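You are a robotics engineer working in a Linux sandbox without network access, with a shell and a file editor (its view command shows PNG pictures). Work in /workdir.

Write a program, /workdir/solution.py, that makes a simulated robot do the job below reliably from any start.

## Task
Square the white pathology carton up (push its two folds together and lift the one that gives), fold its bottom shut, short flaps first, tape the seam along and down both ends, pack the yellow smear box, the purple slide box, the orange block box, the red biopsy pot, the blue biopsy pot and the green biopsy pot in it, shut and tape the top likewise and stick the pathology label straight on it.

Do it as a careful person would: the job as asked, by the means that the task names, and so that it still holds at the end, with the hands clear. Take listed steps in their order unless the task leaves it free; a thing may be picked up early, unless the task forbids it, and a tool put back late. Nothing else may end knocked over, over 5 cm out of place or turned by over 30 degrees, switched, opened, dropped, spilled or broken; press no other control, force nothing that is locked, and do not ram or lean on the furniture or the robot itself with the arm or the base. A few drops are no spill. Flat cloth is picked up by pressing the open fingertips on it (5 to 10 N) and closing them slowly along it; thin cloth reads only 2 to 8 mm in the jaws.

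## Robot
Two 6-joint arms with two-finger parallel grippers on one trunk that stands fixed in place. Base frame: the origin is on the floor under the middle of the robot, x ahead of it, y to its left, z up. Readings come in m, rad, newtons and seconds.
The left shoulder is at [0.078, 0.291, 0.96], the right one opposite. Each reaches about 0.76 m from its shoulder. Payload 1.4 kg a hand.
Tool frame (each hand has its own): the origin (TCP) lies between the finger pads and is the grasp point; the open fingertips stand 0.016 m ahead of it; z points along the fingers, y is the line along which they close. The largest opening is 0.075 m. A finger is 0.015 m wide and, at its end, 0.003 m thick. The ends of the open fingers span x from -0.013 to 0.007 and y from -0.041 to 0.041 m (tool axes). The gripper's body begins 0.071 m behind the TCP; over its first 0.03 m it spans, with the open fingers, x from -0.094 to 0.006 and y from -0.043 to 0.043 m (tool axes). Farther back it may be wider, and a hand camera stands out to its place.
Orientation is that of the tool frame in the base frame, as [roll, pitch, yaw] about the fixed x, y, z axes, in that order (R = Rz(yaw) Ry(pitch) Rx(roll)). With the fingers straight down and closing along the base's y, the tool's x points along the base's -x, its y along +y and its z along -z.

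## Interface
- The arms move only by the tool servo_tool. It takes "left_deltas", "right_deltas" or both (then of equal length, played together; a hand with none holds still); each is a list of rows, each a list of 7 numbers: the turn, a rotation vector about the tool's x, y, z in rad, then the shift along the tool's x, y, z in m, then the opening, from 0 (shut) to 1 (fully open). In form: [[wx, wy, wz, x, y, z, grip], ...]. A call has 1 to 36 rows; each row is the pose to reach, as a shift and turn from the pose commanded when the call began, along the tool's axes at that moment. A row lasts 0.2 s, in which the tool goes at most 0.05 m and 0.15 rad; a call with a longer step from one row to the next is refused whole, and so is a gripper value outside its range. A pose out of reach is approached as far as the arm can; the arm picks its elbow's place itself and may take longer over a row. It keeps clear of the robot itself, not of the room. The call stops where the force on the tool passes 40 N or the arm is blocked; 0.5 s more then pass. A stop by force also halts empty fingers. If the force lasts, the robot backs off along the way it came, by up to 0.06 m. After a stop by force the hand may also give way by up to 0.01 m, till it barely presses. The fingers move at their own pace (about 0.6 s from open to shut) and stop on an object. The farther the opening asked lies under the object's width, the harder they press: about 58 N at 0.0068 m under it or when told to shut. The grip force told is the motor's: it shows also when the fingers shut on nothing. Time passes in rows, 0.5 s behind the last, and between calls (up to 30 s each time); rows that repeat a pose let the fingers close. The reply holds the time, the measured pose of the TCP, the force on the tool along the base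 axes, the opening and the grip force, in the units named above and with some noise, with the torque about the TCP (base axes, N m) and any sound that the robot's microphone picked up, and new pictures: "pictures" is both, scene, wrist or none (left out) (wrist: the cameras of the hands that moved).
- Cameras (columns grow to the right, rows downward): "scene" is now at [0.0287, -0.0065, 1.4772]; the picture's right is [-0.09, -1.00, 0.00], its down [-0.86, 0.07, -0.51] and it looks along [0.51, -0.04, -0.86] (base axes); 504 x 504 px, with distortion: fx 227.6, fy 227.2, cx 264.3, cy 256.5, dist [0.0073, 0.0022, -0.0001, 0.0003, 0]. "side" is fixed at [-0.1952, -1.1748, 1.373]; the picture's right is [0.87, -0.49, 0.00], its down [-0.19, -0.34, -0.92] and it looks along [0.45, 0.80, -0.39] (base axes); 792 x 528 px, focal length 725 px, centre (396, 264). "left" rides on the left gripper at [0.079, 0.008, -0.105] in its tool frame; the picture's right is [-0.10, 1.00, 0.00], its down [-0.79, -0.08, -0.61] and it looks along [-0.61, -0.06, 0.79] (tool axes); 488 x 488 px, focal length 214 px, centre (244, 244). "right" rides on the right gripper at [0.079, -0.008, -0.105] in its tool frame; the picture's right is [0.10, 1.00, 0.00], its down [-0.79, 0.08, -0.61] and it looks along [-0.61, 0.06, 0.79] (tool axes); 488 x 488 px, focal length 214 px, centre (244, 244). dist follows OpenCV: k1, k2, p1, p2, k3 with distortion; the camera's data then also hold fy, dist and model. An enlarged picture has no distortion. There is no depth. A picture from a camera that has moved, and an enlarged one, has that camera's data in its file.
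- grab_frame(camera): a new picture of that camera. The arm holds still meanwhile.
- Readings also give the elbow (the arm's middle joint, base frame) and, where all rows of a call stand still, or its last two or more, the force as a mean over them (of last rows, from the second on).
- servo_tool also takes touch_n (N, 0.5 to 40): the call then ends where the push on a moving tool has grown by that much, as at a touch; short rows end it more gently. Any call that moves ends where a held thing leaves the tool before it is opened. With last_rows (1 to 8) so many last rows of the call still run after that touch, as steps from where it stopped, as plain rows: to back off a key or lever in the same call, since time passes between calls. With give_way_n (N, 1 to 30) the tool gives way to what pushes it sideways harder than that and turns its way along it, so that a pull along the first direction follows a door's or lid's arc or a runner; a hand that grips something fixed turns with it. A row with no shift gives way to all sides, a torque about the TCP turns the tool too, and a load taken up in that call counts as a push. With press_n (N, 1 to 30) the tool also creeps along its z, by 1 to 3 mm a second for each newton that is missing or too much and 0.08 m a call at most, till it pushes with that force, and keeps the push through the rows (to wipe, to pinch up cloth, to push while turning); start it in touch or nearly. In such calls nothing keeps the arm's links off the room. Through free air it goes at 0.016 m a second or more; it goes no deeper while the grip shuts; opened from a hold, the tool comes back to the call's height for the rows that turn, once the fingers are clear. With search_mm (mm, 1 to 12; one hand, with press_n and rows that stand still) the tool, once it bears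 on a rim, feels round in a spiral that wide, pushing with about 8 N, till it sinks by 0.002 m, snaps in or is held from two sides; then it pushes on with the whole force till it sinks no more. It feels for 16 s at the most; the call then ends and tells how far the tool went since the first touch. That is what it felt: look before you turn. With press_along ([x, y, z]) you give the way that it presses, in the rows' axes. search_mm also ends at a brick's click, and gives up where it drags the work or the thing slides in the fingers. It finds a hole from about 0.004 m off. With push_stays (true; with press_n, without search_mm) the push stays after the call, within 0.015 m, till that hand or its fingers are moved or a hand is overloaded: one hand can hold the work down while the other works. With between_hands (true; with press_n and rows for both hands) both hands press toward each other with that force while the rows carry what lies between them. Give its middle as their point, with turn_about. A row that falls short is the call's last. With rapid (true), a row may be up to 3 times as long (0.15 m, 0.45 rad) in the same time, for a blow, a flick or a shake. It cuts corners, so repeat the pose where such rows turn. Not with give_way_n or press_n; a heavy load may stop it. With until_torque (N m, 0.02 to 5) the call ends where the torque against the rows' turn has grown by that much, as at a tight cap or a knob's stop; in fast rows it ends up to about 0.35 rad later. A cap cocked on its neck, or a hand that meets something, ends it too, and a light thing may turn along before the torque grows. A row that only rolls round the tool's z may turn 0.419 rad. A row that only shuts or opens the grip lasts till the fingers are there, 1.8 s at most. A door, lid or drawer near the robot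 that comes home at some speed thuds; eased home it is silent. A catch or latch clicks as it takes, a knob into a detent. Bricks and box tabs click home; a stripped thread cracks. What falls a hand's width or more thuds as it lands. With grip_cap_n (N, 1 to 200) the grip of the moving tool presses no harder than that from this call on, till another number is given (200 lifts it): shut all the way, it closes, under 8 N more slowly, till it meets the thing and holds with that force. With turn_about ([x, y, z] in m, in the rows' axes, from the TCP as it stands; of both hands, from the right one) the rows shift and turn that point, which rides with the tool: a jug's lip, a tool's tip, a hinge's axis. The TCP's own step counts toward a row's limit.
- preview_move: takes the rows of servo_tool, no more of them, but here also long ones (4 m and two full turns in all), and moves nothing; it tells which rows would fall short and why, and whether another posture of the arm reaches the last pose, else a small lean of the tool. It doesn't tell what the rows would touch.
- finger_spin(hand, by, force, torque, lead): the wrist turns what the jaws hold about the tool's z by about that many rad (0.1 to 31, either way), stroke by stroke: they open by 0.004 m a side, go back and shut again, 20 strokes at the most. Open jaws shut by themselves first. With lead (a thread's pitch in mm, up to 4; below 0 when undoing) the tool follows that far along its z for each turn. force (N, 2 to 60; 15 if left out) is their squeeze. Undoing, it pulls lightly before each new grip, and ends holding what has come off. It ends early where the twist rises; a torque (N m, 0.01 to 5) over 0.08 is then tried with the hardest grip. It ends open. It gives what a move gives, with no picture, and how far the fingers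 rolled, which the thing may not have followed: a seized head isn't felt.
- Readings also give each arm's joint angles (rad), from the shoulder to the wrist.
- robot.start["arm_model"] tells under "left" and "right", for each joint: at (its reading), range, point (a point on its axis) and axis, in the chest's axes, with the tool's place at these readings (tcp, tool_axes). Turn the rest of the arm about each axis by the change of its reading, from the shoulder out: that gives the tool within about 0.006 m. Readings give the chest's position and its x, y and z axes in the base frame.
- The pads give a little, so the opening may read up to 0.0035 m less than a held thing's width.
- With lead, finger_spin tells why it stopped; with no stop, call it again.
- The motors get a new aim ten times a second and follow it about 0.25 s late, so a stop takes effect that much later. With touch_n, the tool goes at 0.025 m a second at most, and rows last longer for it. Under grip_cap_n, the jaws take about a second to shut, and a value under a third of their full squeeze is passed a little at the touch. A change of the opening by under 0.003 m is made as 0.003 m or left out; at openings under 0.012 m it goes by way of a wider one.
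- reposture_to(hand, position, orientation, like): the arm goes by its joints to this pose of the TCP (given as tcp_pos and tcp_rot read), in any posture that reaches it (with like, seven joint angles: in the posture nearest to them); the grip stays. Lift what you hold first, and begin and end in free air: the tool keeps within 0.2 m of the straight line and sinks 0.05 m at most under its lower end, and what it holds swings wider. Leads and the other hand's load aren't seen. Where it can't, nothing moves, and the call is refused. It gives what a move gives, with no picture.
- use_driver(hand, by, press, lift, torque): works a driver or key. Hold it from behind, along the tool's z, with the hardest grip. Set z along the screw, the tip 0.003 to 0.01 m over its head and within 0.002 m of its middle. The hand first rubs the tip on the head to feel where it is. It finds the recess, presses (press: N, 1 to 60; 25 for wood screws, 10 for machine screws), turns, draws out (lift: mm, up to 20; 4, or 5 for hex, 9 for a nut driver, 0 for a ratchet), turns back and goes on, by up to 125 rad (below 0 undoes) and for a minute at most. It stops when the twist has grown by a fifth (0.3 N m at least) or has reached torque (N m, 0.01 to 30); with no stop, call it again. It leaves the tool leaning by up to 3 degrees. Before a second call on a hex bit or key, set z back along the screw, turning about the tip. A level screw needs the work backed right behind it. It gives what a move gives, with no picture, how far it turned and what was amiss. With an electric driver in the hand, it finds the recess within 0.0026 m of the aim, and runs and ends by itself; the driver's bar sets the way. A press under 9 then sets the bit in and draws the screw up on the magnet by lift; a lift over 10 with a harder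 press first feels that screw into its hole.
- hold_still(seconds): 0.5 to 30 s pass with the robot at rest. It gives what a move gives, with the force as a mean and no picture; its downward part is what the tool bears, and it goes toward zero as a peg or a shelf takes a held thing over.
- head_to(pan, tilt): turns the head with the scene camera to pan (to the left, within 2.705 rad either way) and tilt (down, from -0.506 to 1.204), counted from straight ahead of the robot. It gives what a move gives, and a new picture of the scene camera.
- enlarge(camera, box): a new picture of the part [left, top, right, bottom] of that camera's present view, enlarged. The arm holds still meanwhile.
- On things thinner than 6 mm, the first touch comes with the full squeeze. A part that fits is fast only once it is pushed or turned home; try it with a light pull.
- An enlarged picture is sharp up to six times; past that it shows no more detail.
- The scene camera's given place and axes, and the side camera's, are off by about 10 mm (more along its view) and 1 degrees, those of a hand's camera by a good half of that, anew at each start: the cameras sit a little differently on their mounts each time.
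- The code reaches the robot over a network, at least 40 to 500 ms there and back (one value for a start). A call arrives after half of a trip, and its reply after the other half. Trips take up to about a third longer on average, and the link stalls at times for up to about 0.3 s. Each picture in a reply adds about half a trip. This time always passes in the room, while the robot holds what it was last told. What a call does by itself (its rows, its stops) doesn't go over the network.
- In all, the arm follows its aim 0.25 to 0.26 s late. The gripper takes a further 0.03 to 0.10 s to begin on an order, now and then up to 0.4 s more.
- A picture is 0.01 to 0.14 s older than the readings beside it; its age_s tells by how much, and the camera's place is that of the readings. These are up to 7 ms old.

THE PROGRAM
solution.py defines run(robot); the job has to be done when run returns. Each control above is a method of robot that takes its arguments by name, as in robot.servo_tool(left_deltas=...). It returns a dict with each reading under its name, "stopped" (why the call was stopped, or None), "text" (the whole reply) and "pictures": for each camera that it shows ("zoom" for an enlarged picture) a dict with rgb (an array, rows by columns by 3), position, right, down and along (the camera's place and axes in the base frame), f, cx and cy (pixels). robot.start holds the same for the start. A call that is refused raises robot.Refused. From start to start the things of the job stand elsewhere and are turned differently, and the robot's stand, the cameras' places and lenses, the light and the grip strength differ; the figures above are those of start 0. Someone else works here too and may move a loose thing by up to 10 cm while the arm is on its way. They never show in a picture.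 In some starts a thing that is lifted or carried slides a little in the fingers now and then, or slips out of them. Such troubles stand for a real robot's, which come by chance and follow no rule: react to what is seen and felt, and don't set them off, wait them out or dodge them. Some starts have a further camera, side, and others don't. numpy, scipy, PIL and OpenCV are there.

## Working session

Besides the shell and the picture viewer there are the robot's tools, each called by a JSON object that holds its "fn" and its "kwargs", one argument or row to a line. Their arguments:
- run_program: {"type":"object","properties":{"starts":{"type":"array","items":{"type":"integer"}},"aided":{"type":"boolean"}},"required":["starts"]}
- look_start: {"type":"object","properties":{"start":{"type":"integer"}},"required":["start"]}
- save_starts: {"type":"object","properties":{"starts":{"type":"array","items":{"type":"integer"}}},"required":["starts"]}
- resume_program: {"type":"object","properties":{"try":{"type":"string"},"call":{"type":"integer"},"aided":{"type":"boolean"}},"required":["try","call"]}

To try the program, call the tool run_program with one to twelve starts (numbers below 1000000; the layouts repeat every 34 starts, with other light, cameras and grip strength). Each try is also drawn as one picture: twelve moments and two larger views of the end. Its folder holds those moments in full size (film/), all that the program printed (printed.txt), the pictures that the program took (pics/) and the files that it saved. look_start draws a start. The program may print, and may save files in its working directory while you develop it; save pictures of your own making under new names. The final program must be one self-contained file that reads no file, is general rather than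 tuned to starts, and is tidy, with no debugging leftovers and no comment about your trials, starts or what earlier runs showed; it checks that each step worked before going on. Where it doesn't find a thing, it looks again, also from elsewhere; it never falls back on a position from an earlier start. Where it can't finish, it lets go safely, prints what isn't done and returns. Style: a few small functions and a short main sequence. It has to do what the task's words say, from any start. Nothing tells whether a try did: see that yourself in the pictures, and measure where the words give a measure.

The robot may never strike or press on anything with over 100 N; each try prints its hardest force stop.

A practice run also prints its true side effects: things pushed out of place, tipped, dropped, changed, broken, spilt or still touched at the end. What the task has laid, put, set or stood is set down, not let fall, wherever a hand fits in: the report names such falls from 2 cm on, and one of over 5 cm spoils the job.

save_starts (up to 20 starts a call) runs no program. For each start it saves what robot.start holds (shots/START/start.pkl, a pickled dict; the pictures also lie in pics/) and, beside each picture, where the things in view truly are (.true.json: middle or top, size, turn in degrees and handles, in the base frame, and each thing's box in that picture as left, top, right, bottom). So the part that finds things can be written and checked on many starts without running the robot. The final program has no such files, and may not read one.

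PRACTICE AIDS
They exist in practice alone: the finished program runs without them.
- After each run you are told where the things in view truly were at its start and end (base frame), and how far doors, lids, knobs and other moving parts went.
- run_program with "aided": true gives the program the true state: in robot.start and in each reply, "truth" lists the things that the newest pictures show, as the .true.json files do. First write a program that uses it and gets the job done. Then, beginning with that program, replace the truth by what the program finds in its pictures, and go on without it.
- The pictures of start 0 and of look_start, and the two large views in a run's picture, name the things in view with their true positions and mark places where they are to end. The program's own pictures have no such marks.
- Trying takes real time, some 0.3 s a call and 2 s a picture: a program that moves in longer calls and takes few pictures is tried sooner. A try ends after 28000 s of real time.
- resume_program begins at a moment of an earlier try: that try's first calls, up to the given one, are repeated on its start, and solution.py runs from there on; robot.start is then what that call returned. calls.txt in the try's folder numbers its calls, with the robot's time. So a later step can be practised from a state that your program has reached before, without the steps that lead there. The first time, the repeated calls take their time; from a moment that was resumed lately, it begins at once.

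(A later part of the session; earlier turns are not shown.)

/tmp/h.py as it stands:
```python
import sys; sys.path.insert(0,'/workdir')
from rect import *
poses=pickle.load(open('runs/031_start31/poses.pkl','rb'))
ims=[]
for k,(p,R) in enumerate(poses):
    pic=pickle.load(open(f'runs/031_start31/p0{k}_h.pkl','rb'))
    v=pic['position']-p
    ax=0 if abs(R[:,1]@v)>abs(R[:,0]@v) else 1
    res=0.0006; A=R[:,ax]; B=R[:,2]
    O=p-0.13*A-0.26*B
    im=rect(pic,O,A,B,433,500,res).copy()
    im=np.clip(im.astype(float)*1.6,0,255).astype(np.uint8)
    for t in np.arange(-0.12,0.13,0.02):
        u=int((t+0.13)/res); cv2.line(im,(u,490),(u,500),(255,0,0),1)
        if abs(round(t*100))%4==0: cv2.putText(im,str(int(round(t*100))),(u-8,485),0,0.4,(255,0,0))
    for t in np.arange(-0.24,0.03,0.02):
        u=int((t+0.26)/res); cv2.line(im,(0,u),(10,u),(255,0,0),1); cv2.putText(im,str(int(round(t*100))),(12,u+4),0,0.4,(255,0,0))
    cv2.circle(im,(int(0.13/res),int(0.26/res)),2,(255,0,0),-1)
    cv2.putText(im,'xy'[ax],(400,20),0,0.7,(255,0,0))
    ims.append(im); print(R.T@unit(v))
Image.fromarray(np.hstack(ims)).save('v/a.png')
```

```bash
cd /workdir; ls; wc -l src/*.py h.py; cat build.sh go.sh; cat src/d_tape.py src/z_main.py
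```

```text
__pycache__
body.py
build.sh
cnt
collect.py
conf.json
dev.py
dry.sh
e1.py
e2.py
e3.py
e4.py
e5.py
e6.py
fake
go.sh
h.py
kin.py
lay.py
main.py
mkfake.py
mot.py
off.py
old_src7
pics
rect.py
resume.txt
runs
s1.py
s2.py
s3.py
sheet.sh
sheetn.sh
shots
solution.py
src
start0
t1.py
t2.py
t3.py
t4.py
t5.py
t6.py
t7.py
t8.py
tools_m.py
use.sh
v
vt.py
  382 src/a_motion.py
  146 src/b_eyes.py
  332 src/b_scene.py
  254 src/c_job.py
  136 src/d_tape.py
   17 src/z_main.py
  148 h.py
 1415 total
#!/bin/bash
cat /workdir/src/[a-z]_*.py > /workdir/main.py
#!/bin/bash
# go.sh "runs/N stage"|"" until "talk,stages" [start|all]: build, configure the dev stub, dry run; ONLY=a,b picks the steps
cd /workdir; ./build.sh; export OMP_NUM_THREADS=1 OPENBLAS_NUM_THREADS=1
printf "import sys; sys.path.insert(0,'/workdir')\nfrom h import staged\ndef run(robot): staged(robot)\n" > solution.py
python - "$1" "$2" "$3" "$ONLY" <<'Q'
import sys,json; json.dump({'from':sys.argv[1],'until':sys.argv[2],'talk':sys.argv[3].split(','),'only':[s for s in sys.argv[4].split(',') if s]},open('/workdir/conf.json','w'))
Q
[ "$4" = none ] || python h.py $4 2>&1 | tail -${TAIL:-36} | cut -c1-${CUT:-220}


# ---------------------------------------------------------------- the tape

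GRIPPED = np.diag([1., -1, -1])
DOWN = np.diag([-1., 1, -1])


def gun_shape(place, axes):
    """Spheres that cover the tape gun, for a tool that is at place on its handle with these axes."""
    roll = [((0.126 + 0.04 * cosd(a), 0.025 + 0.04 * sind(a), z) for z in (-0.015, 0.015)) for a in range(0, 360, 45)]
    shape = beads(((-0.05, 0, 0), (0.07, 0, 0), 0.015), ((0.2345, -0.034, -0.016), (0.2345, -0.034, 0.016), 0.013),
                  ((0.07, 0, -0.023), (0.23, -0.03, -0.023), 0.006), *[(*ends, 0.014) for ends in roll])
    return np.column_stack([(shape[:, :3] - [place, 0, 0]) @ axes, shape[:, 3]])


def on_handle(gun, place, axes, up=0):
    """The right hand's pose on the handle of the lying gun."""
    return gun.at(place, 0, up), gun.axes @ axes


def take_gun(bot, scene, place, axes):
    arm = bot.arm['right']
    arm.tip = np.zeros(3)
    gun = approach(bot, scene.find_gun, lambda gun: {'right': (*on_handle(gun, place, axes, 0.05), 0.9)})
    bot.go('right', *on_handle(gun, place, axes), speed=0.06)
    bot.settle('right')
    bot.go('right', grip=0, rest=4, grip_cap_n=200)
    del bot.things['gun'], bot.things['handle']
    arm.take(4.1, np.array([0.117 - place, 0.01, 0]) @ axes, gun_shape(place, axes))
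    bot.go('right', *on_handle(gun, place, axes, 0.035), speed=0.08)


def lay_gun(bot, scene, place, axes, gun):
    arm = bot.arm['right']
    arm.tip = np.zeros(3)
    p, R = on_handle(gun, place, axes)
    bot.travel('right', p + 0.035 * Z, R, speed=0.15)
    bot.settle('right')
    bot.go('right', p + 0.003 * Z, speed=0.05)
    arm.drop()
    bot.move({'right': [(p,), (p,), (p, R, 0.8), (p,), (p,), (p + 0.06 * Z,)]})
    scene.expect_gun(gun)


def gun_rest(bot, scene):
    """A free place where the hand can take the gun either way round."""
    arm = bot.arm['right']
    radius, facing, roll = grid(np.arange(0.24, 0.45, 0.02), np.arange(-90, 50, 3), [-104, -90, -76, 76, 90, 104]).T
    places = np.column_stack([arm.chain.points[0, :2] + radius[:, None] * np.column_stack([cosd(facing), sind(facing)]), facing + roll])
    points = np.vstack([patch(0.06, 0.055) + [0.13, 0.025, 0], patch(0.04, 0.025) + [0.21, -0.025, 0], patch(0.06, 0.025)]) + (TABLE + 0.025) * Z
    work = [scene.spot(pose, 0.0765, 0.1115).block(0.085, 0.125, 0, 1) for pose in (FOLDING, TAPING)]
    room = scene.room(poses_spread(places, points), np.arange(len(points)) < 81, [scene.box.block(0.08, 0.115, -1, 1), *work])
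    cost = 10 * (0.045 - room).clip(0) + 0.2 * np.linalg.norm(places[:, :2] - scene.home.top[:2], axis=1)
    for values in places[cost.argsort()[:300]]:
        gun = Pose(values, values[2], TABLE + 0.029)
        postures = [arm.chain.solve(*on_handle(gun, 0.035, axes, up)) for axes in (DOWN, GRIPPED) for up in (0, 0.06)]
        if all(q is not None and arm.chain.slack(q) > 0.08 and bot.clearance('right', q, 0.9, ('table', 'gun', 'handle')) > 0.015 for q in postures):
            dev('rest', gun.values, room[(places == values).all(1)][0])
            return gun
    raise Trouble('there is no room to turn the tape gun')


def turn_gun(bot, scene):
    """Lay the gun so that the hand can take it the other way round, which the wrist needs for taping."""
    scene.rest = gun_rest(bot, scene)
    take_gun(bot, scene, 0.03, DOWN)
    lay_gun(bot, scene, 0.03, DOWN, scene.rest)


def return_gun(bot, scene):
    take_gun(bot, scene, 0.03, DOWN)
    lay_gun(bot, scene, 0.03, DOWN, scene.home)


def roll_along(bot, stops, into, force):
    """Roll the tape on along a face through the stops (p, R), at the depth that is felt."""
    arm = bot.arm['right']
    for p, R in stops:
        bot.go('right', p + into * ((arm.goal - p) @ into), R, push=force * into, speed=0.04, rest=0)
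        arm.learn(into)
        dev('roll', (arm.at - p) @ into)
        if abs((arm.goal - p) @ into) > 0.022:
            raise Trouble('the roller lost the carton')


def tape(bot, scene):
    """Run one strip up the right end, along the seam and down the left end, and cut it."""
    left, right = bot.arm['left'], bot.arm['right']
    bot.park('right')
    take_gun(bot, scene, 0.04, GRIPPED)
    hold_shut(bot, scene)
    box = scene.find_box()
    U, V = box.U, box.V
    right.tip = np.array([0.2345 - 0.04, -0.034, 0.002]) @ GRIPPED

    def gun(tilt):
        return np.column_stack([-Z, -V, -U]) @ yawed(tilt) @ GRIPPED

    def at(v, z):
        return box.at(-aside, v, z)

    aside = 0.004
    bot.travel('right', at(-0.165, -0.047), gun(-25), speed=0.18)
    bot.settle('right', tries=3)
    dev('roller')
    bot.go('right', at(-0.128, -0.05), speed=0.04)
    roll_along(bot, [(at(-0.125, z), gun(-25)) for z in (-0.05, -0.04, -0.03, -0.02, -0.01)], V, 7)
    p = right.goal
    bot.move({'right': [(p + 0.01 * Z, None, None, 4 * V), (p + 0.02 * Z, None, None, V), (p + 0.028 * Z + 0.008 * V, None, None, NO_PUSH),
                        (p + 0.025 * Z + 0.022 * V,)]}, speed=0.03)
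    roll_along(bot, [(at(-0.098, 0.014), gun(-25))], -Z, 3)
    roll_along(bot, [(at(v, 0.014), gun(-25)) for v in (-0.096, -0.08, -0.06, -0.04, -0.02)], -Z, 8)
    beside = lean(-V, U, 42, -22)
    bot.move({'left': [(None, None, None, NO_PUSH), (left.goal + 0.025 * Z,), (box.at(0.062, 0.03, 0.03), beside, 0), (box.at(0.062, 0, 0.015),)]}, speed=0.08)
    bot.settle('left')
    bot.move({'left': [(box.at(0.062, 0, 0.003),), (None, None, None, -24 * Z)]}, speed=0.04)
    dev('beside')
    roll_along(bot, [(at(v, 0.014), gun(tilt)) for v, tilt in ((0, -20), (0.02, -10), (0.04, 0), (0.06, 15), (0.08, 30), (0.098, 42))], -Z, 8)
    dev('roller')
    p = right.goal
    bot.move({'right': [(p + 0.008 * V, None, None, -3 * Z), (p + 0.02 * V, None, None, NO_PUSH), (p + 0.036 * V - 0.006 * Z, gun(50)),
                        (p + 0.032 * V - 0.026 * Z, gun(54))]}, speed=0.03)
    roll_along(bot, [(at(0.125, -0.014), gun(54))], -V, 2)
    roll_along(bot, [(at(0.125, z), gun(54)) for z in (-0.014, -0.024, -0.034, -0.044, -0.052)], -V, 6)
    dev('rolled')
    for tilt in (45, 36, 28):
        bot.go('right', R=gun(tilt), push=-4 * V, spin=0.3)
        dev('cut', tilt)
        if bot.heard('snap'):
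            break
    bot.move({'right': [(None, None, None, NO_PUSH), (right.goal + 0.03 * V, gun(45)), (right.goal + 0.03 * V + 0.1 * Z, gun(20))]}, speed=0.08)
    dev('taped')
    bot.move({'left': [(None, None, None, NO_PUSH), (left.goal + 0.04 * (Z + U),)]})
    bot.park('left')
    lay_gun(bot, scene, 0.04, GRIPPED, scene.rest)


def survey(bot, scene):
    bot.park()
    scene.calibrate()
    scene.survey()


STEPS = [('survey', survey), ('slide', slide_flat), ('square', square_up),
         ('stand', lambda bot, scene: stand_up(bot, scene, UPTURNED)),
         ('shorts', fold_short_flaps), ('gunturn', turn_gun),
         ('shift', lambda bot, scene: shift_box(bot, scene, TAPING)),
         ('longs', fold_long_flaps), ('tape', tape), ('tipover', tip_over),
         ('stand2', lambda bot, scene: stand_up(bot, scene, UPRIGHT)),
         ('shorts2', fold_short_flaps),
         ('shift2', lambda bot, scene: shift_box(bot, scene, TAPING)),
         ('longs2', fold_long_flaps), ('tape2', tape), ('gunback', return_gun)]
```

```bash
cd /workdir; cat src/a_motion.py
```

```text
"""Squares a flat carton up, shuts and tapes its bottom, packs it, shuts and tapes its top and labels it."""
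import cv2
import numpy as np
from scipy.optimize import least_squares
from scipy.spatial.transform import Rotation

HANDS = ('left', 'right')
ENDS = (('left', 1), ('right', -1))
TABLE = 0.74
Z = np.array([0., 0., 1.])
NO_PUSH = np.zeros(3)


class Trouble(Exception):
    """A step did not work."""


# ---------------------------------------------------------------- geometry

def sind(a):
    return np.sin(np.radians(a))


def cosd(a):
    return np.cos(np.radians(a))


def unit(v):
    return np.asarray(v, float) / np.linalg.norm(v)


def bearing(v):
    return np.degrees(np.arctan2(v[1], v[0]))


def wrap(a, period=360):
    return (a + period / 2) % period - period / 2


def turn(v):
    return Rotation.from_rotvec(v).as_matrix()


def turn_of(R):
    return Rotation.from_matrix(R).as_rotvec()


def yawed(a):
    return turn(np.radians(a) * Z)


def frame(z, x):
    z = unit(z)
    x = unit(x - z * (x @ z))
    return np.column_stack([x, np.cross(z, x), z])


def lean(ahead, side, pitch, tilt=0):
    """Tool frame that points down, pitched toward ahead and tilted toward side, with its camera behind."""
    return frame(sind(pitch) * ahead + cosd(pitch) * (sind(tilt) * side - cosd(tilt) * Z), -ahead)


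def beads(*segments):
    """Spheres (x, y, z, radius) along segments (start, end, radius)."""
    rows = [np.r_[p, r] for a, b, r in segments
            for p in np.linspace(a, b, 2 + int(np.linalg.norm(np.subtract(b, a)) / max(r, 0.012)))]
    return np.array(rows).reshape(-1, 4)


def distance(points, block):
    """Signed distance of points from a block (centre, axes, half sizes)."""
    centre, axes, half = block
    d = np.abs((points - centre) @ axes) - half
    return np.linalg.norm(np.maximum(d, 0), axis=-1) + np.minimum(d.max(-1), 0)


# ---------------------------------------------------------------- arms

class Chain:
    """Kinematics of one arm."""
    USED = [0, 1, 3, 4, 5, 6]

    def __init__(self, model, chest):
        self.zero = np.array(model['at'])[self.USED]
        self.low, self.high = np.array(model['range'])[self.USED].T
        self.points = np.array(model['point'])[self.USED] + chest
        self.axes = np.array([unit(a) for a in np.array(model['axis'])[self.USED]])
        self.cross = np.array([np.cross(np.eye(3), a) for a in self.axes])
        self.tcp = np.array(model['tcp']) + chest
        self.tool = Rotation.from_matrix(np.array(model['tool_axes']).T).as_matrix()

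    def links(self, q):
        """Tool place and frame, joint places and joint axes, for one posture or many."""
        d = (np.asarray(q) - self.zero)[..., None, None]
        turns = np.eye(3) + np.sin(d) * self.cross + (1 - np.cos(d)) * (self.cross @ self.cross)
        R, t = np.broadcast_to(np.eye(3), d.shape[:-3] + (3, 3)), 0
        points, axes = [], []
        for k, (p, a) in enumerate(zip(self.points, self.axes)):
            points.append(R @ p + t)
            axes.append(R @ a)
            R = R @ turns[..., k, :, :]
            t = points[-1] - R @ p
        return R @ self.tcp + t, R @ self.tool, np.stack(points, -2), np.stack(axes, -2)

    def pose(self, q):
        return self.links(q)[:2]

    def jacobian(self, q):
        p, _, points, axes = self.links(q)
        return np.vstack([np.cross(axes, p - points).T, axes.T])

    def near(self, p, R, q, rounds=40):
        """The posture next to q that comes nearest to the pose, and by how much it misses."""
        for _ in range(rounds):
            p0, R0, points, axes = self.links(q)
            miss = np.r_[p - p0, 0.2 * turn_of(R @ R0.T)]
            if np.linalg.norm(miss) < 1e-5:
                break
            J = np.vstack([np.cross(axes, p0 - points).T, 0.2 * axes.T])
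            step = J.T @ np.linalg.solve(J @ J.T + 1e-4 * np.eye(6), miss)
            q = np.clip(q + step * min(1, 0.4 / np.abs(step).max()), self.low, self.high)
        return q, np.linalg.norm(miss)

    def solve(self, p, R):
        """A posture for the pose, or None."""
        facing = np.radians(bearing(p - R @ [0.044, 0, 0.15] - self.points[0])) * self.axes[0][2]
        for roll in (0, -1.6, 1.6):
            q, miss = self.near(p, R, np.array([facing, 0.4, 1.4, 0.6, 1.57, roll]), 25)
            if miss < 5e-4:
                return q

    def slack(self, q):
        return np.minimum(q - self.low, self.high - q).min()


class Arm:
    """One arm: where its tip is wanted, how hard it is to push, and the command that makes the soft joints do so."""
    STIFFNESS = np.array([80., 80., 80., 10., 10., 10.])
    FRICTION = np.array([0.005, 0.015, 0.016, 0.02, 0.019, 0.017])
    PALM = beads(*[((x, -0.028, -0.086), (x, 0.028, -0.086), 0.017) for x in (-0.079, -0.044, -0.009)],
                 ((-0.044, 0, -0.125), (-0.044, 0, -0.17), 0.036),
                 ((0.085, 0, -0.108), (0.085, 0, -0.108), 0.022), ((0.085, 0, -0.108), (-0.01, 0, -0.14), 0.008))
    FINGER = beads(((0.004, 0.001, 0.014), (0.002, 0.007, -0.015), 0.003), ((0.002, 0.007, -0.015), (-0.004, 0.015, -0.06), 0.009),
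                   ((-0.011, 0.001, 0.014), (-0.036, 0.005, -0.017), 0.003), ((-0.036, 0.005, -0.017), (-0.083, 0.008, -0.056), 0.006),
                   ((-0.02, 0.015, -0.035), (-0.055, 0.015, -0.058), 0.01))

    def __init__(self, name, start):
        self.name = name
        self.chain = Chain(start['arm_model'][name], np.array(start['chest position']))
        self.grip = 1.0
        self.tip = np.zeros(3)
        self.drop()
        self.read(start)
        self.restart()

    def read(self, reply):
        self.pos = np.array(reply[self.name + '_tcp_pos'])
        self.rot = Rotation.from_euler('xyz', reply[self.name + '_tcp_rot']).as_matrix()
        self.q = self.chain.near(self.pos, self.rot, np.array(reply[self.name + '_joint angles'])[Chain.USED], 5)[0]
        self.width = reply[self.name + '_gripper_width']

    def restart(self):
        self.p, self.R = self.sent = self.pos, self.rot
        self.wanted = self.asked = self.q
        self.push, self.way, self.bend = NO_PUSH, np.zeros(6), np.zeros(6)

    def take(self, weight, centre, shape):
        self.weight, self.centre, self.cargo = weight, np.asarray(centre, float), shape

    def drop(self):
        self.take(0.0, NO_PUSH, beads())

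    @property
    def at(self):
        return self.pos + self.rot @ self.tip

    @property
    def goal(self):
        return self.p + self.R @ self.tip

    def error(self):
        return np.linalg.norm(self.at - self.goal) + 0.1 * np.linalg.norm(turn_of(self.rot @ self.R.T))

    def posture(self, p, R):
        return self.chain.solve(p - R @ self.tip, R)

    def command(self):
        self.asked = np.clip(self.wanted + self.way * self.FRICTION + self.bend, self.chain.low + 0.01, self.chain.high - 0.01)
        return (*self.chain.pose(self.asked), self.grip)

    def aim(self, q, grip, push):
        self.way = np.where(np.abs(q - self.wanted) > 3e-4, np.sign(q - self.wanted), self.way)
        self.p, self.R = self.chain.pose(q)
        self.wanted, self.grip, self.push = q, grip, push
        lift = self.weight * Z
        twist = np.cross(self.R @ self.centre, lift) + np.cross(self.R @ self.tip, push)
        self.bend = self.chain.jacobian(q).T @ np.r_[push + lift, twist] / self.STIFFNESS
        return self.command()

    def reach(self, p, R, grip, push):
        q, miss = self.chain.near(p - R @ self.tip, R, self.wanted)
        if miss > 0.006:
            raise Trouble(f'the {self.name} hand cannot reach {np.round(p, 3)}')
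        return self.aim(q, grip, push)

    def learn(self, normal=None):
        """Put what is left of the error down to the command; in touch with a face, take the face's place as felt."""
        if normal is not None:
            self.p = self.p + normal * ((self.at - self.goal) @ normal)
            self.wanted = self.chain.near(self.p, self.R, self.wanted)[0]
        error = self.wanted - self.q
        self.sent = self.chain.pose(self.asked - error)
        self.way = np.where(np.abs(error) > 0.15 * self.FRICTION, np.sign(error), self.way)
        return self.command()

    def body(self, q, grip=None):
        """Centres and radii of spheres that cover the hand, its load and the arm; the upper arm's come last."""
        p, R, points, _ = self.chain.links(q)
        finger = self.FINGER + [0, 0.0375 * (self.grip if grip is None else grip), 0, 0]
        hand = np.vstack([finger, finger * [1, -1, 1, 1], self.PALM, self.cargo])
        centres, radii = [p[..., None, :] + hand[:, :3] @ np.swapaxes(R, -1, -2)], [hand[:, 3]]
        for k, count, radius in ((3, 3, 0.046), (2, 7, 0.042), (1, 6, 0.04)):
            t = np.linspace(0, 1, count)[:, None]
            centres.append(points[..., k + 1, None, :] * (1 - t) + points[..., k, None, :] * t)
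            radii.append(np.full(count, radius))
        return np.concatenate(centres, -2), np.concatenate(radii)


class Bot:
    """Both arms, and the things that their free moves go round."""

    def __init__(self, robot):
        self.robot, self.last = robot, robot.start
        self.arm = {h: Arm(h, robot.start) for h in HANDS}
        level = np.eye(3)
        self.things = {'table': ([0.7, 0, TABLE - 0.1], level, [0.53, 1.2, 0.1]),
                       'platform': ([0.0426, 0, 0.819], level, [0.1216, 0.4354, 0.035]),
                       'mast': ([-0.02, 0, 1.2], level, [0.07, 0.07, 0.4]), 'head': ([0, 0, 1.5], level, [0.13, 0.13, 0.13])}

    def call(self, name, **arguments):
        reply = getattr(self.robot, name)(**arguments)
        if 'left_tcp_pos' in reply:
            self.last = reply
            for arm in self.arm.values():
                arm.read(reply)
        return reply

    def heard(self, sound):
        return any(line.startswith('heard') and sound in line for line in self.last['text'].split('\n'))

    def play(self, rows, **options):
        """Send rows of commanded poses (p, R, grip), in as many calls as they need."""
        done, total = 0, max(map(len, rows.values()))
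        while done < total:
            deltas = {}
            for h, poses in rows.items():
                p0, R0 = self.arm[h].sent
                deltas[h] = np.array([[*turn_of(R0.T @ R), *(R0.T @ (p - p0)), g] for p, R, g in poses[done:done + 36]])
            n = min(1 + np.argmax(np.r_[np.linalg.norm(d[:-1, :3], axis=1) > 1.8, True]) for d in deltas.values())
            reply = self.call('servo_tool', rapid=True, **{h + '_deltas': d[:n].tolist() for h, d in deltas.items()}, **options)
            done += n
            for h in rows:
                self.arm[h].sent = rows[h][done - 1][:2]
                if reply['stopped']:
                    self.arm[h].restart()
            if reply['stopped']:
                return False
        return True

    def move(self, paths, speed=0.15, spin=0.6, rest=1, **options):
        """paths: hand -> waypoints (p, R, grip, push), None or left out for unchanged, passed in step by the hands."""
        rows = {h: [] for h in paths}
        for k in range(max(map(len, paths.values()))):
            legs, n = {}, 1
            for h, way in paths.items():
                arm = self.arm[h]
                now = (arm.goal, arm.R, arm.grip, arm.push)
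                p, R, grip, push = [a if b is None else b for a, b in zip(now, (*way[min(k, len(way) - 1)], None, None, None))]
                legs[h] = now, p - now[0], turn_of(arm.R.T @ R), grip, push - arm.push
                n = max(n, *(np.linalg.norm(legs[h][i]) / most for i, most in ((1, 0.2 * speed), (2, 0.2 * spin), (4, 2))))
            n = int(np.ceil(n - 1e-6))
            for h, (now, shift, twist, grip, more) in legs.items():
                rows[h] += [self.arm[h].reach(now[0] + shift * t, now[1] @ turn(twist * t), grip, now[3] + more * t)
                            for t in np.arange(1, n + 1) / n]
        return self.play({h: r + r[-1:] * rest for h, r in rows.items()}, **options)

    def go(self, h, p=None, R=None, grip=None, push=None, **options):
        return self.move({h: [(p, R, grip, push)]}, **options)

    def both(self, steps, **options):
        return self.move({h: [step[h] for step in steps] for h in steps[0]}, **options)

    def use(self, tip):
        for arm in self.arm.values():
            arm.tip = tip

    def settle(self, *hands, within=0.002, tries=2):
        for _ in range(tries):
            off = [h for h in hands or HANDS if self.arm[h].error() > within]
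            if any(self.arm[h].error() > 0.07 for h in off):
                raise Trouble('a hand is held up')
            if off:
                self.play({h: [self.arm[h].learn()] * 2 for h in off})

    def track(self, steps, speed=0.05, within=0.004, most=8):
        """Pass the steps one by one; what a tip falls short by is added to its push, up to most newtons."""
        extra = {h: NO_PUSH for h in steps[0]}
        for step in steps:
            for _ in range(3):
                self.move({h: [(p, R, g, push + extra[h])] for h, (p, R, g, push) in step.items()}, speed=speed, rest=0)
                short = {h: self.arm[h].goal - self.arm[h].at for h in step}
                for h in step:
                    more = extra[h] + 180 * short[h]
                    extra[h] = more * most / max(np.linalg.norm(more), most)
                if max(map(np.linalg.norm, short.values())) < within:
                    break

    def clearance(self, h, q, grip=None, but=()):
        """The least gap between an arm in these postures and the things, the other arm and its own shoulder."""
        arm, other = self.arm[h], self.arm[HANDS[h == 'left']]
        centres, radii = arm.body(q, grip)
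        gaps = [(distance(centres, block) - radii)[..., :-6].min(-1) for name, block in self.things.items() if name not in but]
        for mine, places, sizes in ((slice(None), *other.body(other.wanted)),
                                    (slice(-16), arm.chain.points[1] - np.outer([0, 0.05, 0.1], Z), 0.035)):
            squares = (centres[..., mine, :] ** 2).sum(-1)[..., None] + (places ** 2).sum(-1) - 2 * centres[..., mine, :] @ places.T
            gaps.append((np.sqrt(np.abs(squares)) - radii[mine, None] - sizes).min((-1, -2)) - 0.015)
        return np.min(gaps, axis=0)

    def route(self, h, goal, grip, but):
        """Postures from the present one to the goal, by way of two others where the straight way is not clear."""
        arm, chance = self.arm[h], np.random.default_rng(0)
        ends = np.array([arm.wanted, goal])
        room = self.clearance(h, ends, grip, but)

        def judged(middle):
            corners = np.vstack([ends[0], middle, ends[1]])
            way = np.vstack([np.linspace(a, b, 2 + int(np.abs(b - a).max() / 0.04))[1:] for a, b in zip(corners, corners[1:])])
            wanted = np.min([np.abs(way - q).max(1) * 0.06 + r - 0.004 for q, r in zip(ends, room)], axis=0).clip(None, 0.03)
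            lack = (wanted - self.clearance(h, way, grip, but)).clip(0)
            cost = 80 * np.linalg.norm(lack) + np.linalg.norm(np.diff(corners, axis=0), axis=1).sum()
            return cost, (lack / np.maximum(wanted, 0.006)).max(), middle, way

        def raised(up, back):
            return np.array([arm.chain.near(p + up * Z - back * R[:, 2], R, q, 8)[0] for q, p, R in zip(ends, *arm.chain.pose(ends))])

        best = judged(np.linspace(*ends, 4)[1:3])
        if best[1] > 0.1:
            best = min([best] + [judged(raised(up, back)) for up in (0, 0.04, 0.08, 0.14) for back in (0, 0.05)], key=lambda way: way[0])
        for k in range(500):
            if best[1] < 0.1 + k / 1000:
                return best[3]
            trial = best[2] + chance.normal(0, chance.choice([0.04, 0.1, 0.25]), 6) * chance.choice([[1, 0], [0, 1], [1, 1]])[:, None]
            best = min(best, judged(np.clip(trial, arm.chain.low + 0.08, arm.chain.high - 0.08)), key=lambda way: way[0])
        raise Trouble(f'the {h} hand finds no free way')

    def travel(self, h, p, R, grip=None, speed=0.35, but=()):
        """Move a hand's tip through free air to a pose."""
        arm = self.arm[h]
        grip = arm.grip if grip is None else grip
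        goal = arm.posture(p, R)
        if goal is None:
            raise Trouble(f'the {h} hand cannot reach {np.round(p, 3)}')
        way = np.vstack([arm.wanted, self.route(h, goal, max(grip, arm.grip), but)])
        places, frames = arm.chain.pose(way)
        twists = Rotation.from_matrix(frames[1:] @ frames[:-1].transpose(0, 2, 1)).magnitude()
        lengths = np.max([np.linalg.norm(np.diff(places, axis=0), axis=1), 0.28 * twists, 0.28 * np.abs(np.diff(way, axis=0)).max(1)], axis=0)
        along = np.r_[0, np.cumsum(lengths + 1e-6)]
        n = 2 + int(1.3 * along[-1] / (0.2 * speed))
        t = np.arange(1, n + 1) / n
        marks = along[-1] * (0.5 * t + 0.25 * (1 - np.cos(np.pi * t)))
        rows = [arm.aim(q, grip, NO_PUSH) for q in np.column_stack([np.interp(marks, along, joint) for joint in way.T])]
        if not self.play({h: rows + rows[-1:]}):
            raise Trouble(f'the {h} hand was stopped on its way')

    def park(self, *hands):
        """Put hands aside, out of the head camera's view of the table; if none are named, those that are free."""
        for h, side in ENDS:
            arm, out = self.arm[h], yawed(55 * side)
            place = np.array([0.25, 0.57 * side, 1.0])
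            if (h in hands or not (hands or arm.weight or arm.push.any())) and np.linalg.norm(arm.p - place) > 0.01:
                R = lean(out[:, 0], out[:, 1], 15)
                self.travel(h, place + R @ arm.tip, R)
```

```bash
cd /workdir; cat src/c_job.py
```

```text
# ---------------------------------------------------------------- the carton

TIP = np.array([-0.0035, 0, 0.016])
FOLDING, TAPING = Pose((0.425, 0), 20, 0), Pose((0.497, -0.025), 54, 0)


def approach(bot, find, poses):
    """Bring hands to the poses (p, R, grip) that belong to a thing, and look again from there until it stays where it is."""
    thing, before = find(), None
    for _ in range(5):
        for h, pose in poses(thing).items():
            bot.travel(h, *pose[:3])
        if before is not None and thing.off(before) < 0.012:
            bot.settle(*poses(thing), tries=3)
            return thing
        before, thing = thing, find()
    raise Trouble('a thing does not stay in its place')


def slide_flat(bot, scene):
    """Press on the flat carton with both hands and slide it to where they can get at its folds."""
    goal = scene.spot(Pose((0.42, 0), 5, TABLE), 0.11, 0.2, 25)

    def pressing(flat, share=0, z=0.05, force=0):
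        swing = np.clip(goal.angle - flat.angle, -45, 45)
        line = Pose(flat.top + share * (goal.top - flat.top), swing * (share - 0.5), TABLE)
        return {h: (line.at(0, 0.1 * s, z), lean(line.U, -s * line.V, 25, 20), 0, -force * Z) for h, s in ENDS}

    for _ in range(4):
        if scene.find_flat().off(goal) < 0.03:
            return
        bot.use(TIP)
        flat = approach(bot, scene.find_flat, pressing)
        bot.both([pressing(flat, 0, 0.009), pressing(flat, 0, 0.009, 6)], speed=0.04)
        bot.both([pressing(flat, share, 0.009, 6) for share in (0.3, 0.7, 1.03)], speed=0.05)
        bot.both([pressing(flat, 1, 0.009), pressing(flat, 1)], speed=0.08)
        scene.expect_box(Pose(goal.top, flat.angle + np.clip(goal.angle - flat.angle, -45, 45), TABLE))


def square_up(bot, scene):
    """Push the two folds together, lift the right one and fold it past square, as it springs back."""
    left, right = bot.arm['left'], bot.arm['right']

    def at_folds(flat, z=0.05):
        R = lean(flat.U, flat.V, 20)
        return {'left': (flat.at(0, 0.195, z + 0.003), turn(-np.radians(38) * flat.U) @ R, 0),
                'right': (flat.at(0, -0.193, z), turn(np.radians(16) * flat.U) @ R, 1)}

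    left.tip, right.tip = np.array([0.002, -0.003, 0.016]), np.array([0.002, -0.0375, 0.016])
    flat = approach(bot, scene.find_flat, at_folds)
    X = -flat.V
    bot.both([at_folds(flat, 0.02)])
    bot.settle()
    bot.move({h: [pose, (None, None, None, -3 * Z)] for h, pose in at_folds(flat, 0).items()}, speed=0.03)
    pl, pr = np.r_[left.goal[:2], left.at[2]], np.r_[right.goal[:2], right.at[2] + 0.008]
    bot.go('right', pr, push=NO_PUSH, speed=0.03)
    bot.settle('right', within=0.0007, tries=3)
    bot.move({'left': [(pl + 0.008 * X,)], 'right': [(pr - 0.018 * X,)]}, speed=0.01)
    bot.move({'left': [(None, None, None, 4 * X - 2 * Z)], 'right': [(None, None, None, -4 * X)]}, speed=0.03)
    pr, span = right.at.copy(), np.linalg.norm(right.at - left.at)
    for force in range(8, 33, 4):
        up = min(0.025, (force - 4) * 0.003)
        along = force * (X + up / 0.37 * Z)
        bot.move({'left': [(None, None, None, along - 2 * Z)], 'right': [(pr + up * Z, None, None, -along)]}, speed=0.03)
        dev('say', 'squeeze', force, span, span - np.linalg.norm(right.at - left.at), right.at[2] - pr[2])
        if span - np.linalg.norm(right.at - left.at) > 0.012:
            break

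    def fold(a, along, down):
        return pr + 0.15 * ((cosd(a) - 1) * X + sind(a) * Z) - 0.012 * Z, None, None, -along * X - down * Z

    bot.move({'left': [(None, None, None, 4 * X - 3 * Z)], 'right': [fold(20, 4, 0)]}, speed=0.03)
    bot.move({'left': [(None, None, None, 2 * X - 3 * Z)], 'right': [fold(a, 2, max(0, a - 55) / 5) for a in range(20, 96, 5)]}, speed=0.06)
    bot.go('right', *fold(98, 0.5, 10))
    dev('square')
    bot.move({'left': [(None, None, None, NO_PUSH), (left.goal - 0.03 * X + 0.03 * Z,), (left.goal - 0.17 * X + 0.13 * Z,)]})
    bot.move({'right': [fold(a, 0, 10) for a in range(100, 121, 5)]}, speed=0.06)
    dev('120')
    bot.move({'right': [fold(a, 0, 8) for a in range(125, 141, 5)]}, speed=0.06)
    dev('overfolded')
    bot.move({'right': [fold(a, 0, 2) for a in range(140, 84, -5)]}, speed=0.08)
    dev('back')
    bot.move({'right': [(fold(a, 0, 0)[0] + way, None, None, NO_PUSH) for a, way in ((85, 0.005 * Z), (75, 0.012 * Z), (85, 0.05 * (X + Z)))]}, speed=0.05)
    dev('left')
    scene.expect_box(flat.moved(0, 0.075).raised(LYING))
    bot.park()


def stand_up(bot, scene, rim):
    """Pinch the upper flap at the lying carton's near end, and stand the carton with that end up."""
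    arm, h = bot.arm['right'], 'right'
    box = scene.spot(FOLDING.raised(rim), 0.0765, 0.1115)

    def pinch(U, pitch):
        return frame(sind(pitch) * U - cosd(pitch) * Z, np.cross(U, Z))

    def at_flap(tube, back=0.05, down=0.025):
        R = pinch(tube.U, 55)
        return {h: (tube.at(-0.0505 - back, 0, -down) - 0.056 * R[:, 2], R, 1)}

    def tilted(a, up):
        tall = rim - TABLE + 0.068
        p = box.at(0.153 * cosd(a) - tall * sind(a) - 0.0765, 0, TABLE - rim + tall * cosd(a) + 0.153 * sind(a) + up)
        return p, pinch(box.U, 25 - 0.25 * a)

    arm.tip = np.zeros(3)
    tube = approach(bot, scene.find_box, at_flap)
    bot.both([at_flap(tube, 0), at_flap(tube, 0, 0)], speed=0.06)
    bot.go(h, grip=0, rest=7, grip_cap_n=20)
    bot.move({h: [(arm.goal + 0.11 * Z,), tilted(20, 0.03)]}, speed=0.12)
    dev('carried')
    bot.move({h: [tilted(20, -0.002)]}, speed=0.04)
    bot.go(h, grip=0.4, rest=2, grip_cap_n=200)
    bot.move({h: [tilted(a, -0.005) for a in (15, 8, 0)]}, speed=0.06)
    bot.go(h, arm.goal - 0.06 * arm.R[:, 2], grip=0.6)
    scene.expect_box(box)
    bot.park()


def on_flap(hinge, inward, R, a, force, grip=0, radius=0.057):
    """The fingertip's waypoint for pressing a flap to a degrees from upright."""
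    along, out = sind(a) * inward + cosd(a) * Z, sind(a) * Z - cosd(a) * inward
    gap = 0.002 + 0.0095 * abs(R[:, 0] @ out) + 0.003 * abs(R[:, 1] @ out)
    return hinge + radius * along + gap * out, R, grip, -force * out


def plough(bot, scene, h, side):
    """Push a short flap in, with the other hand behind the carton."""
    other = HANDS[h == 'left']

    def ready(box):
        n = -side * box.V
        R = lean(-n, box.U, 53, 15) if other == 'left' else lean(-n, box.U, 35, 20) @ yawed(180)
        return {other: (box.at(0, -0.149 * side, -0.04), R, 1),
                h: (box.at(0.012, 0.1865 * side, 0.035), lean(n, box.U, 2.5 * side - 7.5, 25), 0)}

    bot.use(TIP)
    box = approach(bot, scene.find_box, ready)
    U, n, R = box.U, -side * box.V, bot.arm[h].R
    hinge, stop = box.at(0.012, 0.1115 * side, 0), box.at(0, -0.119 * side, -0.04)
    bot.go(other, stop, speed=0.1)
    bot.settle()
    way = [(hinge - 0.045 * n + 0.033 * Z,), (hinge - 0.015 * n + 0.033 * Z, R, 0, 2.5 * n - 3 * Z), (hinge + 0.02 * n + 0.033 * Z,)]
    way += [on_flap(hinge, n, R, 60, 4.5)] + [on_flap(hinge, n, lean(n, U, 0, 20), a, 4.5) for a in (75, 90)]
    bot.move({h: way, other: [(stop, None, 1, -f * n) for f in (0, 2, 2, 1.5, 0.5, 0)]}, speed=0.04)
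    dev('ploughed')
    bot.move({h: [on_flap(hinge, n, lean(n, U, 0, 20), a, 0) for a in (70, 50)] + [(hinge + 0.11 * Z - 0.03 * n, lean(n, U, 20, 30))],
              other: [(stop,), (stop,), (stop + 0.04 * n + 0.03 * Z,)]}, speed=0.1)
    scene.expect_flap(LEFT if side > 0 else RIGHT, 45)


def fold_short_flaps(bot, scene):
    """Plough each short flap in, then fold both far past square, as they spring back."""
    def pressed(box, a, force, up=0):
        pitch = np.interp(a, [110, 135, 160], [38, 32, 19])
        return {h: on_flap(box.at(0.012, 0.1115 * s, up), -s * box.V, lean(-s * box.V, box.U, pitch, 17), a, force, radius=0.06) for h, s in ENDS}

    for h, side in ENDS[::-1]:
        plough(bot, scene, h, side)
    bot.use(TIP)
    box = approach(bot, scene.find_box, lambda box: pressed(box, 30, 0, 0.03))
    bot.both([pressed(box, 45, 0), pressed(box, 70, 4)] + [pressed(box, a, a / 24) for a in (90, 105, 120, 135)], speed=0.05, rest=2)
    dev('overfolded')
    bot.both([pressed(box, a, 0) for a in (110, 90, 75)] + [pressed(box, 75, 0, 0.085)], speed=0.1)
    for flap in (LEFT, RIGHT):
        scene.expect_flap(flap, 80)
    bot.park()


def pinched(box, side, a, back=0, down=0):
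    """The left hand's waypoint for holding a long flap by its left end, folded to a degrees."""
    along = cosd(a) * Z - side * sind(a) * box.U
    R = frame(-cosd(25) * box.V - sind(25) * along, -along)
    return box.at(0.0765 * side, 0.084, 0) + 0.042 * along - back * R[:, 2], R, None, -down * Z


def pinch_flap(bot, scene, side):
    bot.arm['left'].tip = TIP
    box = approach(bot, scene.find_box, lambda box: {'left': (*pinched(box, side, 0, 0.06)[:2], 0.5)})
    bot.move({'left': [pinched(box, side, 0)]}, speed=0.08)
    bot.go('left', grip=0, rest=6, grip_cap_n=30)
    return box


def leave_flap(bot, box, side, a):
    bot.go('left', grip=0.4, rest=3, grip_cap_n=200)
    bot.move({'left': [pinched(box, side, a, 0.06)]})


def shift_box(bot, scene, place):
    """Pinch the far long flap and slide the carton to a new place."""
    bot.park('right')
    box = scene.spot(place.raised(pinch_flap(bot, scene, 1).top[2]), 0.0765, 0.1115)
    bot.move({'left': [pinched(box, 1, 0)]}, speed=0.06, spin=0.3)
    leave_flap(bot, scene.expect_box(box, 0, scene.flaps), 1, 0)


def fold_long_flaps(bot, scene):
    """Fold each long flap with a pinch; for the first, the right fingers keep the short flaps out of its way."""
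    for side in (1, -1):
        bot.park('right')
        box = pinch_flap(bot, scene, side)
        if side == 1:
            bot.arm['right'].tip = TIP
            bot.travel('right', box.at(-0.012, 0, 0.1), lean(box.U, box.V, 36), 1)
            bot.go('right', box.at(-0.012, 0, 0.035))
            bot.settle('right')
            bot.go('right', box.at(-0.012, 0, -0.018), speed=0.05)
        bot.move({'left': [pinched(box, side, a, 0, 4) for a in (15, 30, 45)]}, speed=0.05, spin=0.4)
        if side == 1:
            bot.move({'right': [(box.at(-0.015, 0, 0.1),), (box.at(-0.06, -0.06, 0.13),)]})
        bot.move({'left': [pinched(box, side, a, 0, 4) for a in (60, 72, 83, 83)] + [pinched(box, side, a) for a in (65, 45)]}, spin=0.4)
        leave_flap(bot, box, side, 45)
        scene.expect_flap(FAR if side > 0 else NEAR, 40)


def hold_shut(bot, scene):
    bot.arm['left'].tip = TIP
    box = approach(bot, scene.find_box, lambda box: {'left': (box.at(0, 0.06, 0.085), lean(-box.V, box.U, 38), 1)})
    bot.move({'left': [(box.at(0, 0.06, 0.04),), (box.at(0, 0.06, 0.025), None, 0.9, -6 * Z), (box.at(0, 0.06, 0.01), None, 0.7, -18 * Z)]}, speed=0.04, rest=3)
    scene.expect_box(box, 0, [90] * 4)
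    dev('held')


def tip_over(bot, scene):
    """Lift the carton by the near top corners of its ends, between two finger pads, and let it down on its far side."""
    tube = scene.spot(Pose((0.4865, 0), 8, LYING), 0.15, 0.113)
    edge = tube.moved(-0.1265, 0).raised(TABLE)

    def held(p, angle, pitch, gap=0, force=5):
        U, V, _ = yawed(angle).T
        ahead, behind = sind(pitch) * U - cosd(pitch) * Z, -cosd(pitch) * U - sind(pitch) * Z
        return {h: (p + s * (0.113 + gap) * V, frame(cosd(32) * ahead - s * sind(32) * V, behind), 1, -s * force * V) for h, s in ENDS}

    def corner(a):
        return edge.at(0.21 * sind(a - 40), 0, 0.21 * cosd(a - 40))

    bot.park()
    for h, s in ENDS:
        bot.arm[h].tip = np.array([-0.003, s * 0.0375, 0.016])
    box = approach(bot, scene.find_box, lambda box: held(box.at(-0.073, 0, -0.003), box.angle, 55, 0.02))
    start = box.at(-0.058, 0, -0.018)
    bot.both([held(start, box.angle, 55, 0.012, 0)], speed=0.06)
    bot.settle()
    bot.both([held(start, box.angle, 55, 0, 0), held(start, box.angle, 55)], speed=0.03)
    lift = [held(np.r_[(start + (corner(54) - start) * t)[:2], corner(min(54 * t, 40))[2] + 0.012], box.angle + (edge.angle - box.angle) * t, 55 - 40 * t)
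            for t in np.linspace(0, 1, 7)[1:]]
    bot.both(lift + [held(corner(a), edge.angle, 15) for a in range(54, 91, 9)], speed=0.05)
    dev('tipped')
    bot.both([held(corner(90), edge.angle, 15, 0, 0), held(corner(90), edge.angle, 15, 0.02, 0), held(corner(90) + 0.06 * Z, edge.angle, 30, 0.04, 0)], speed=0.08)
    scene.expect_box(tube)
    bot.park()
```

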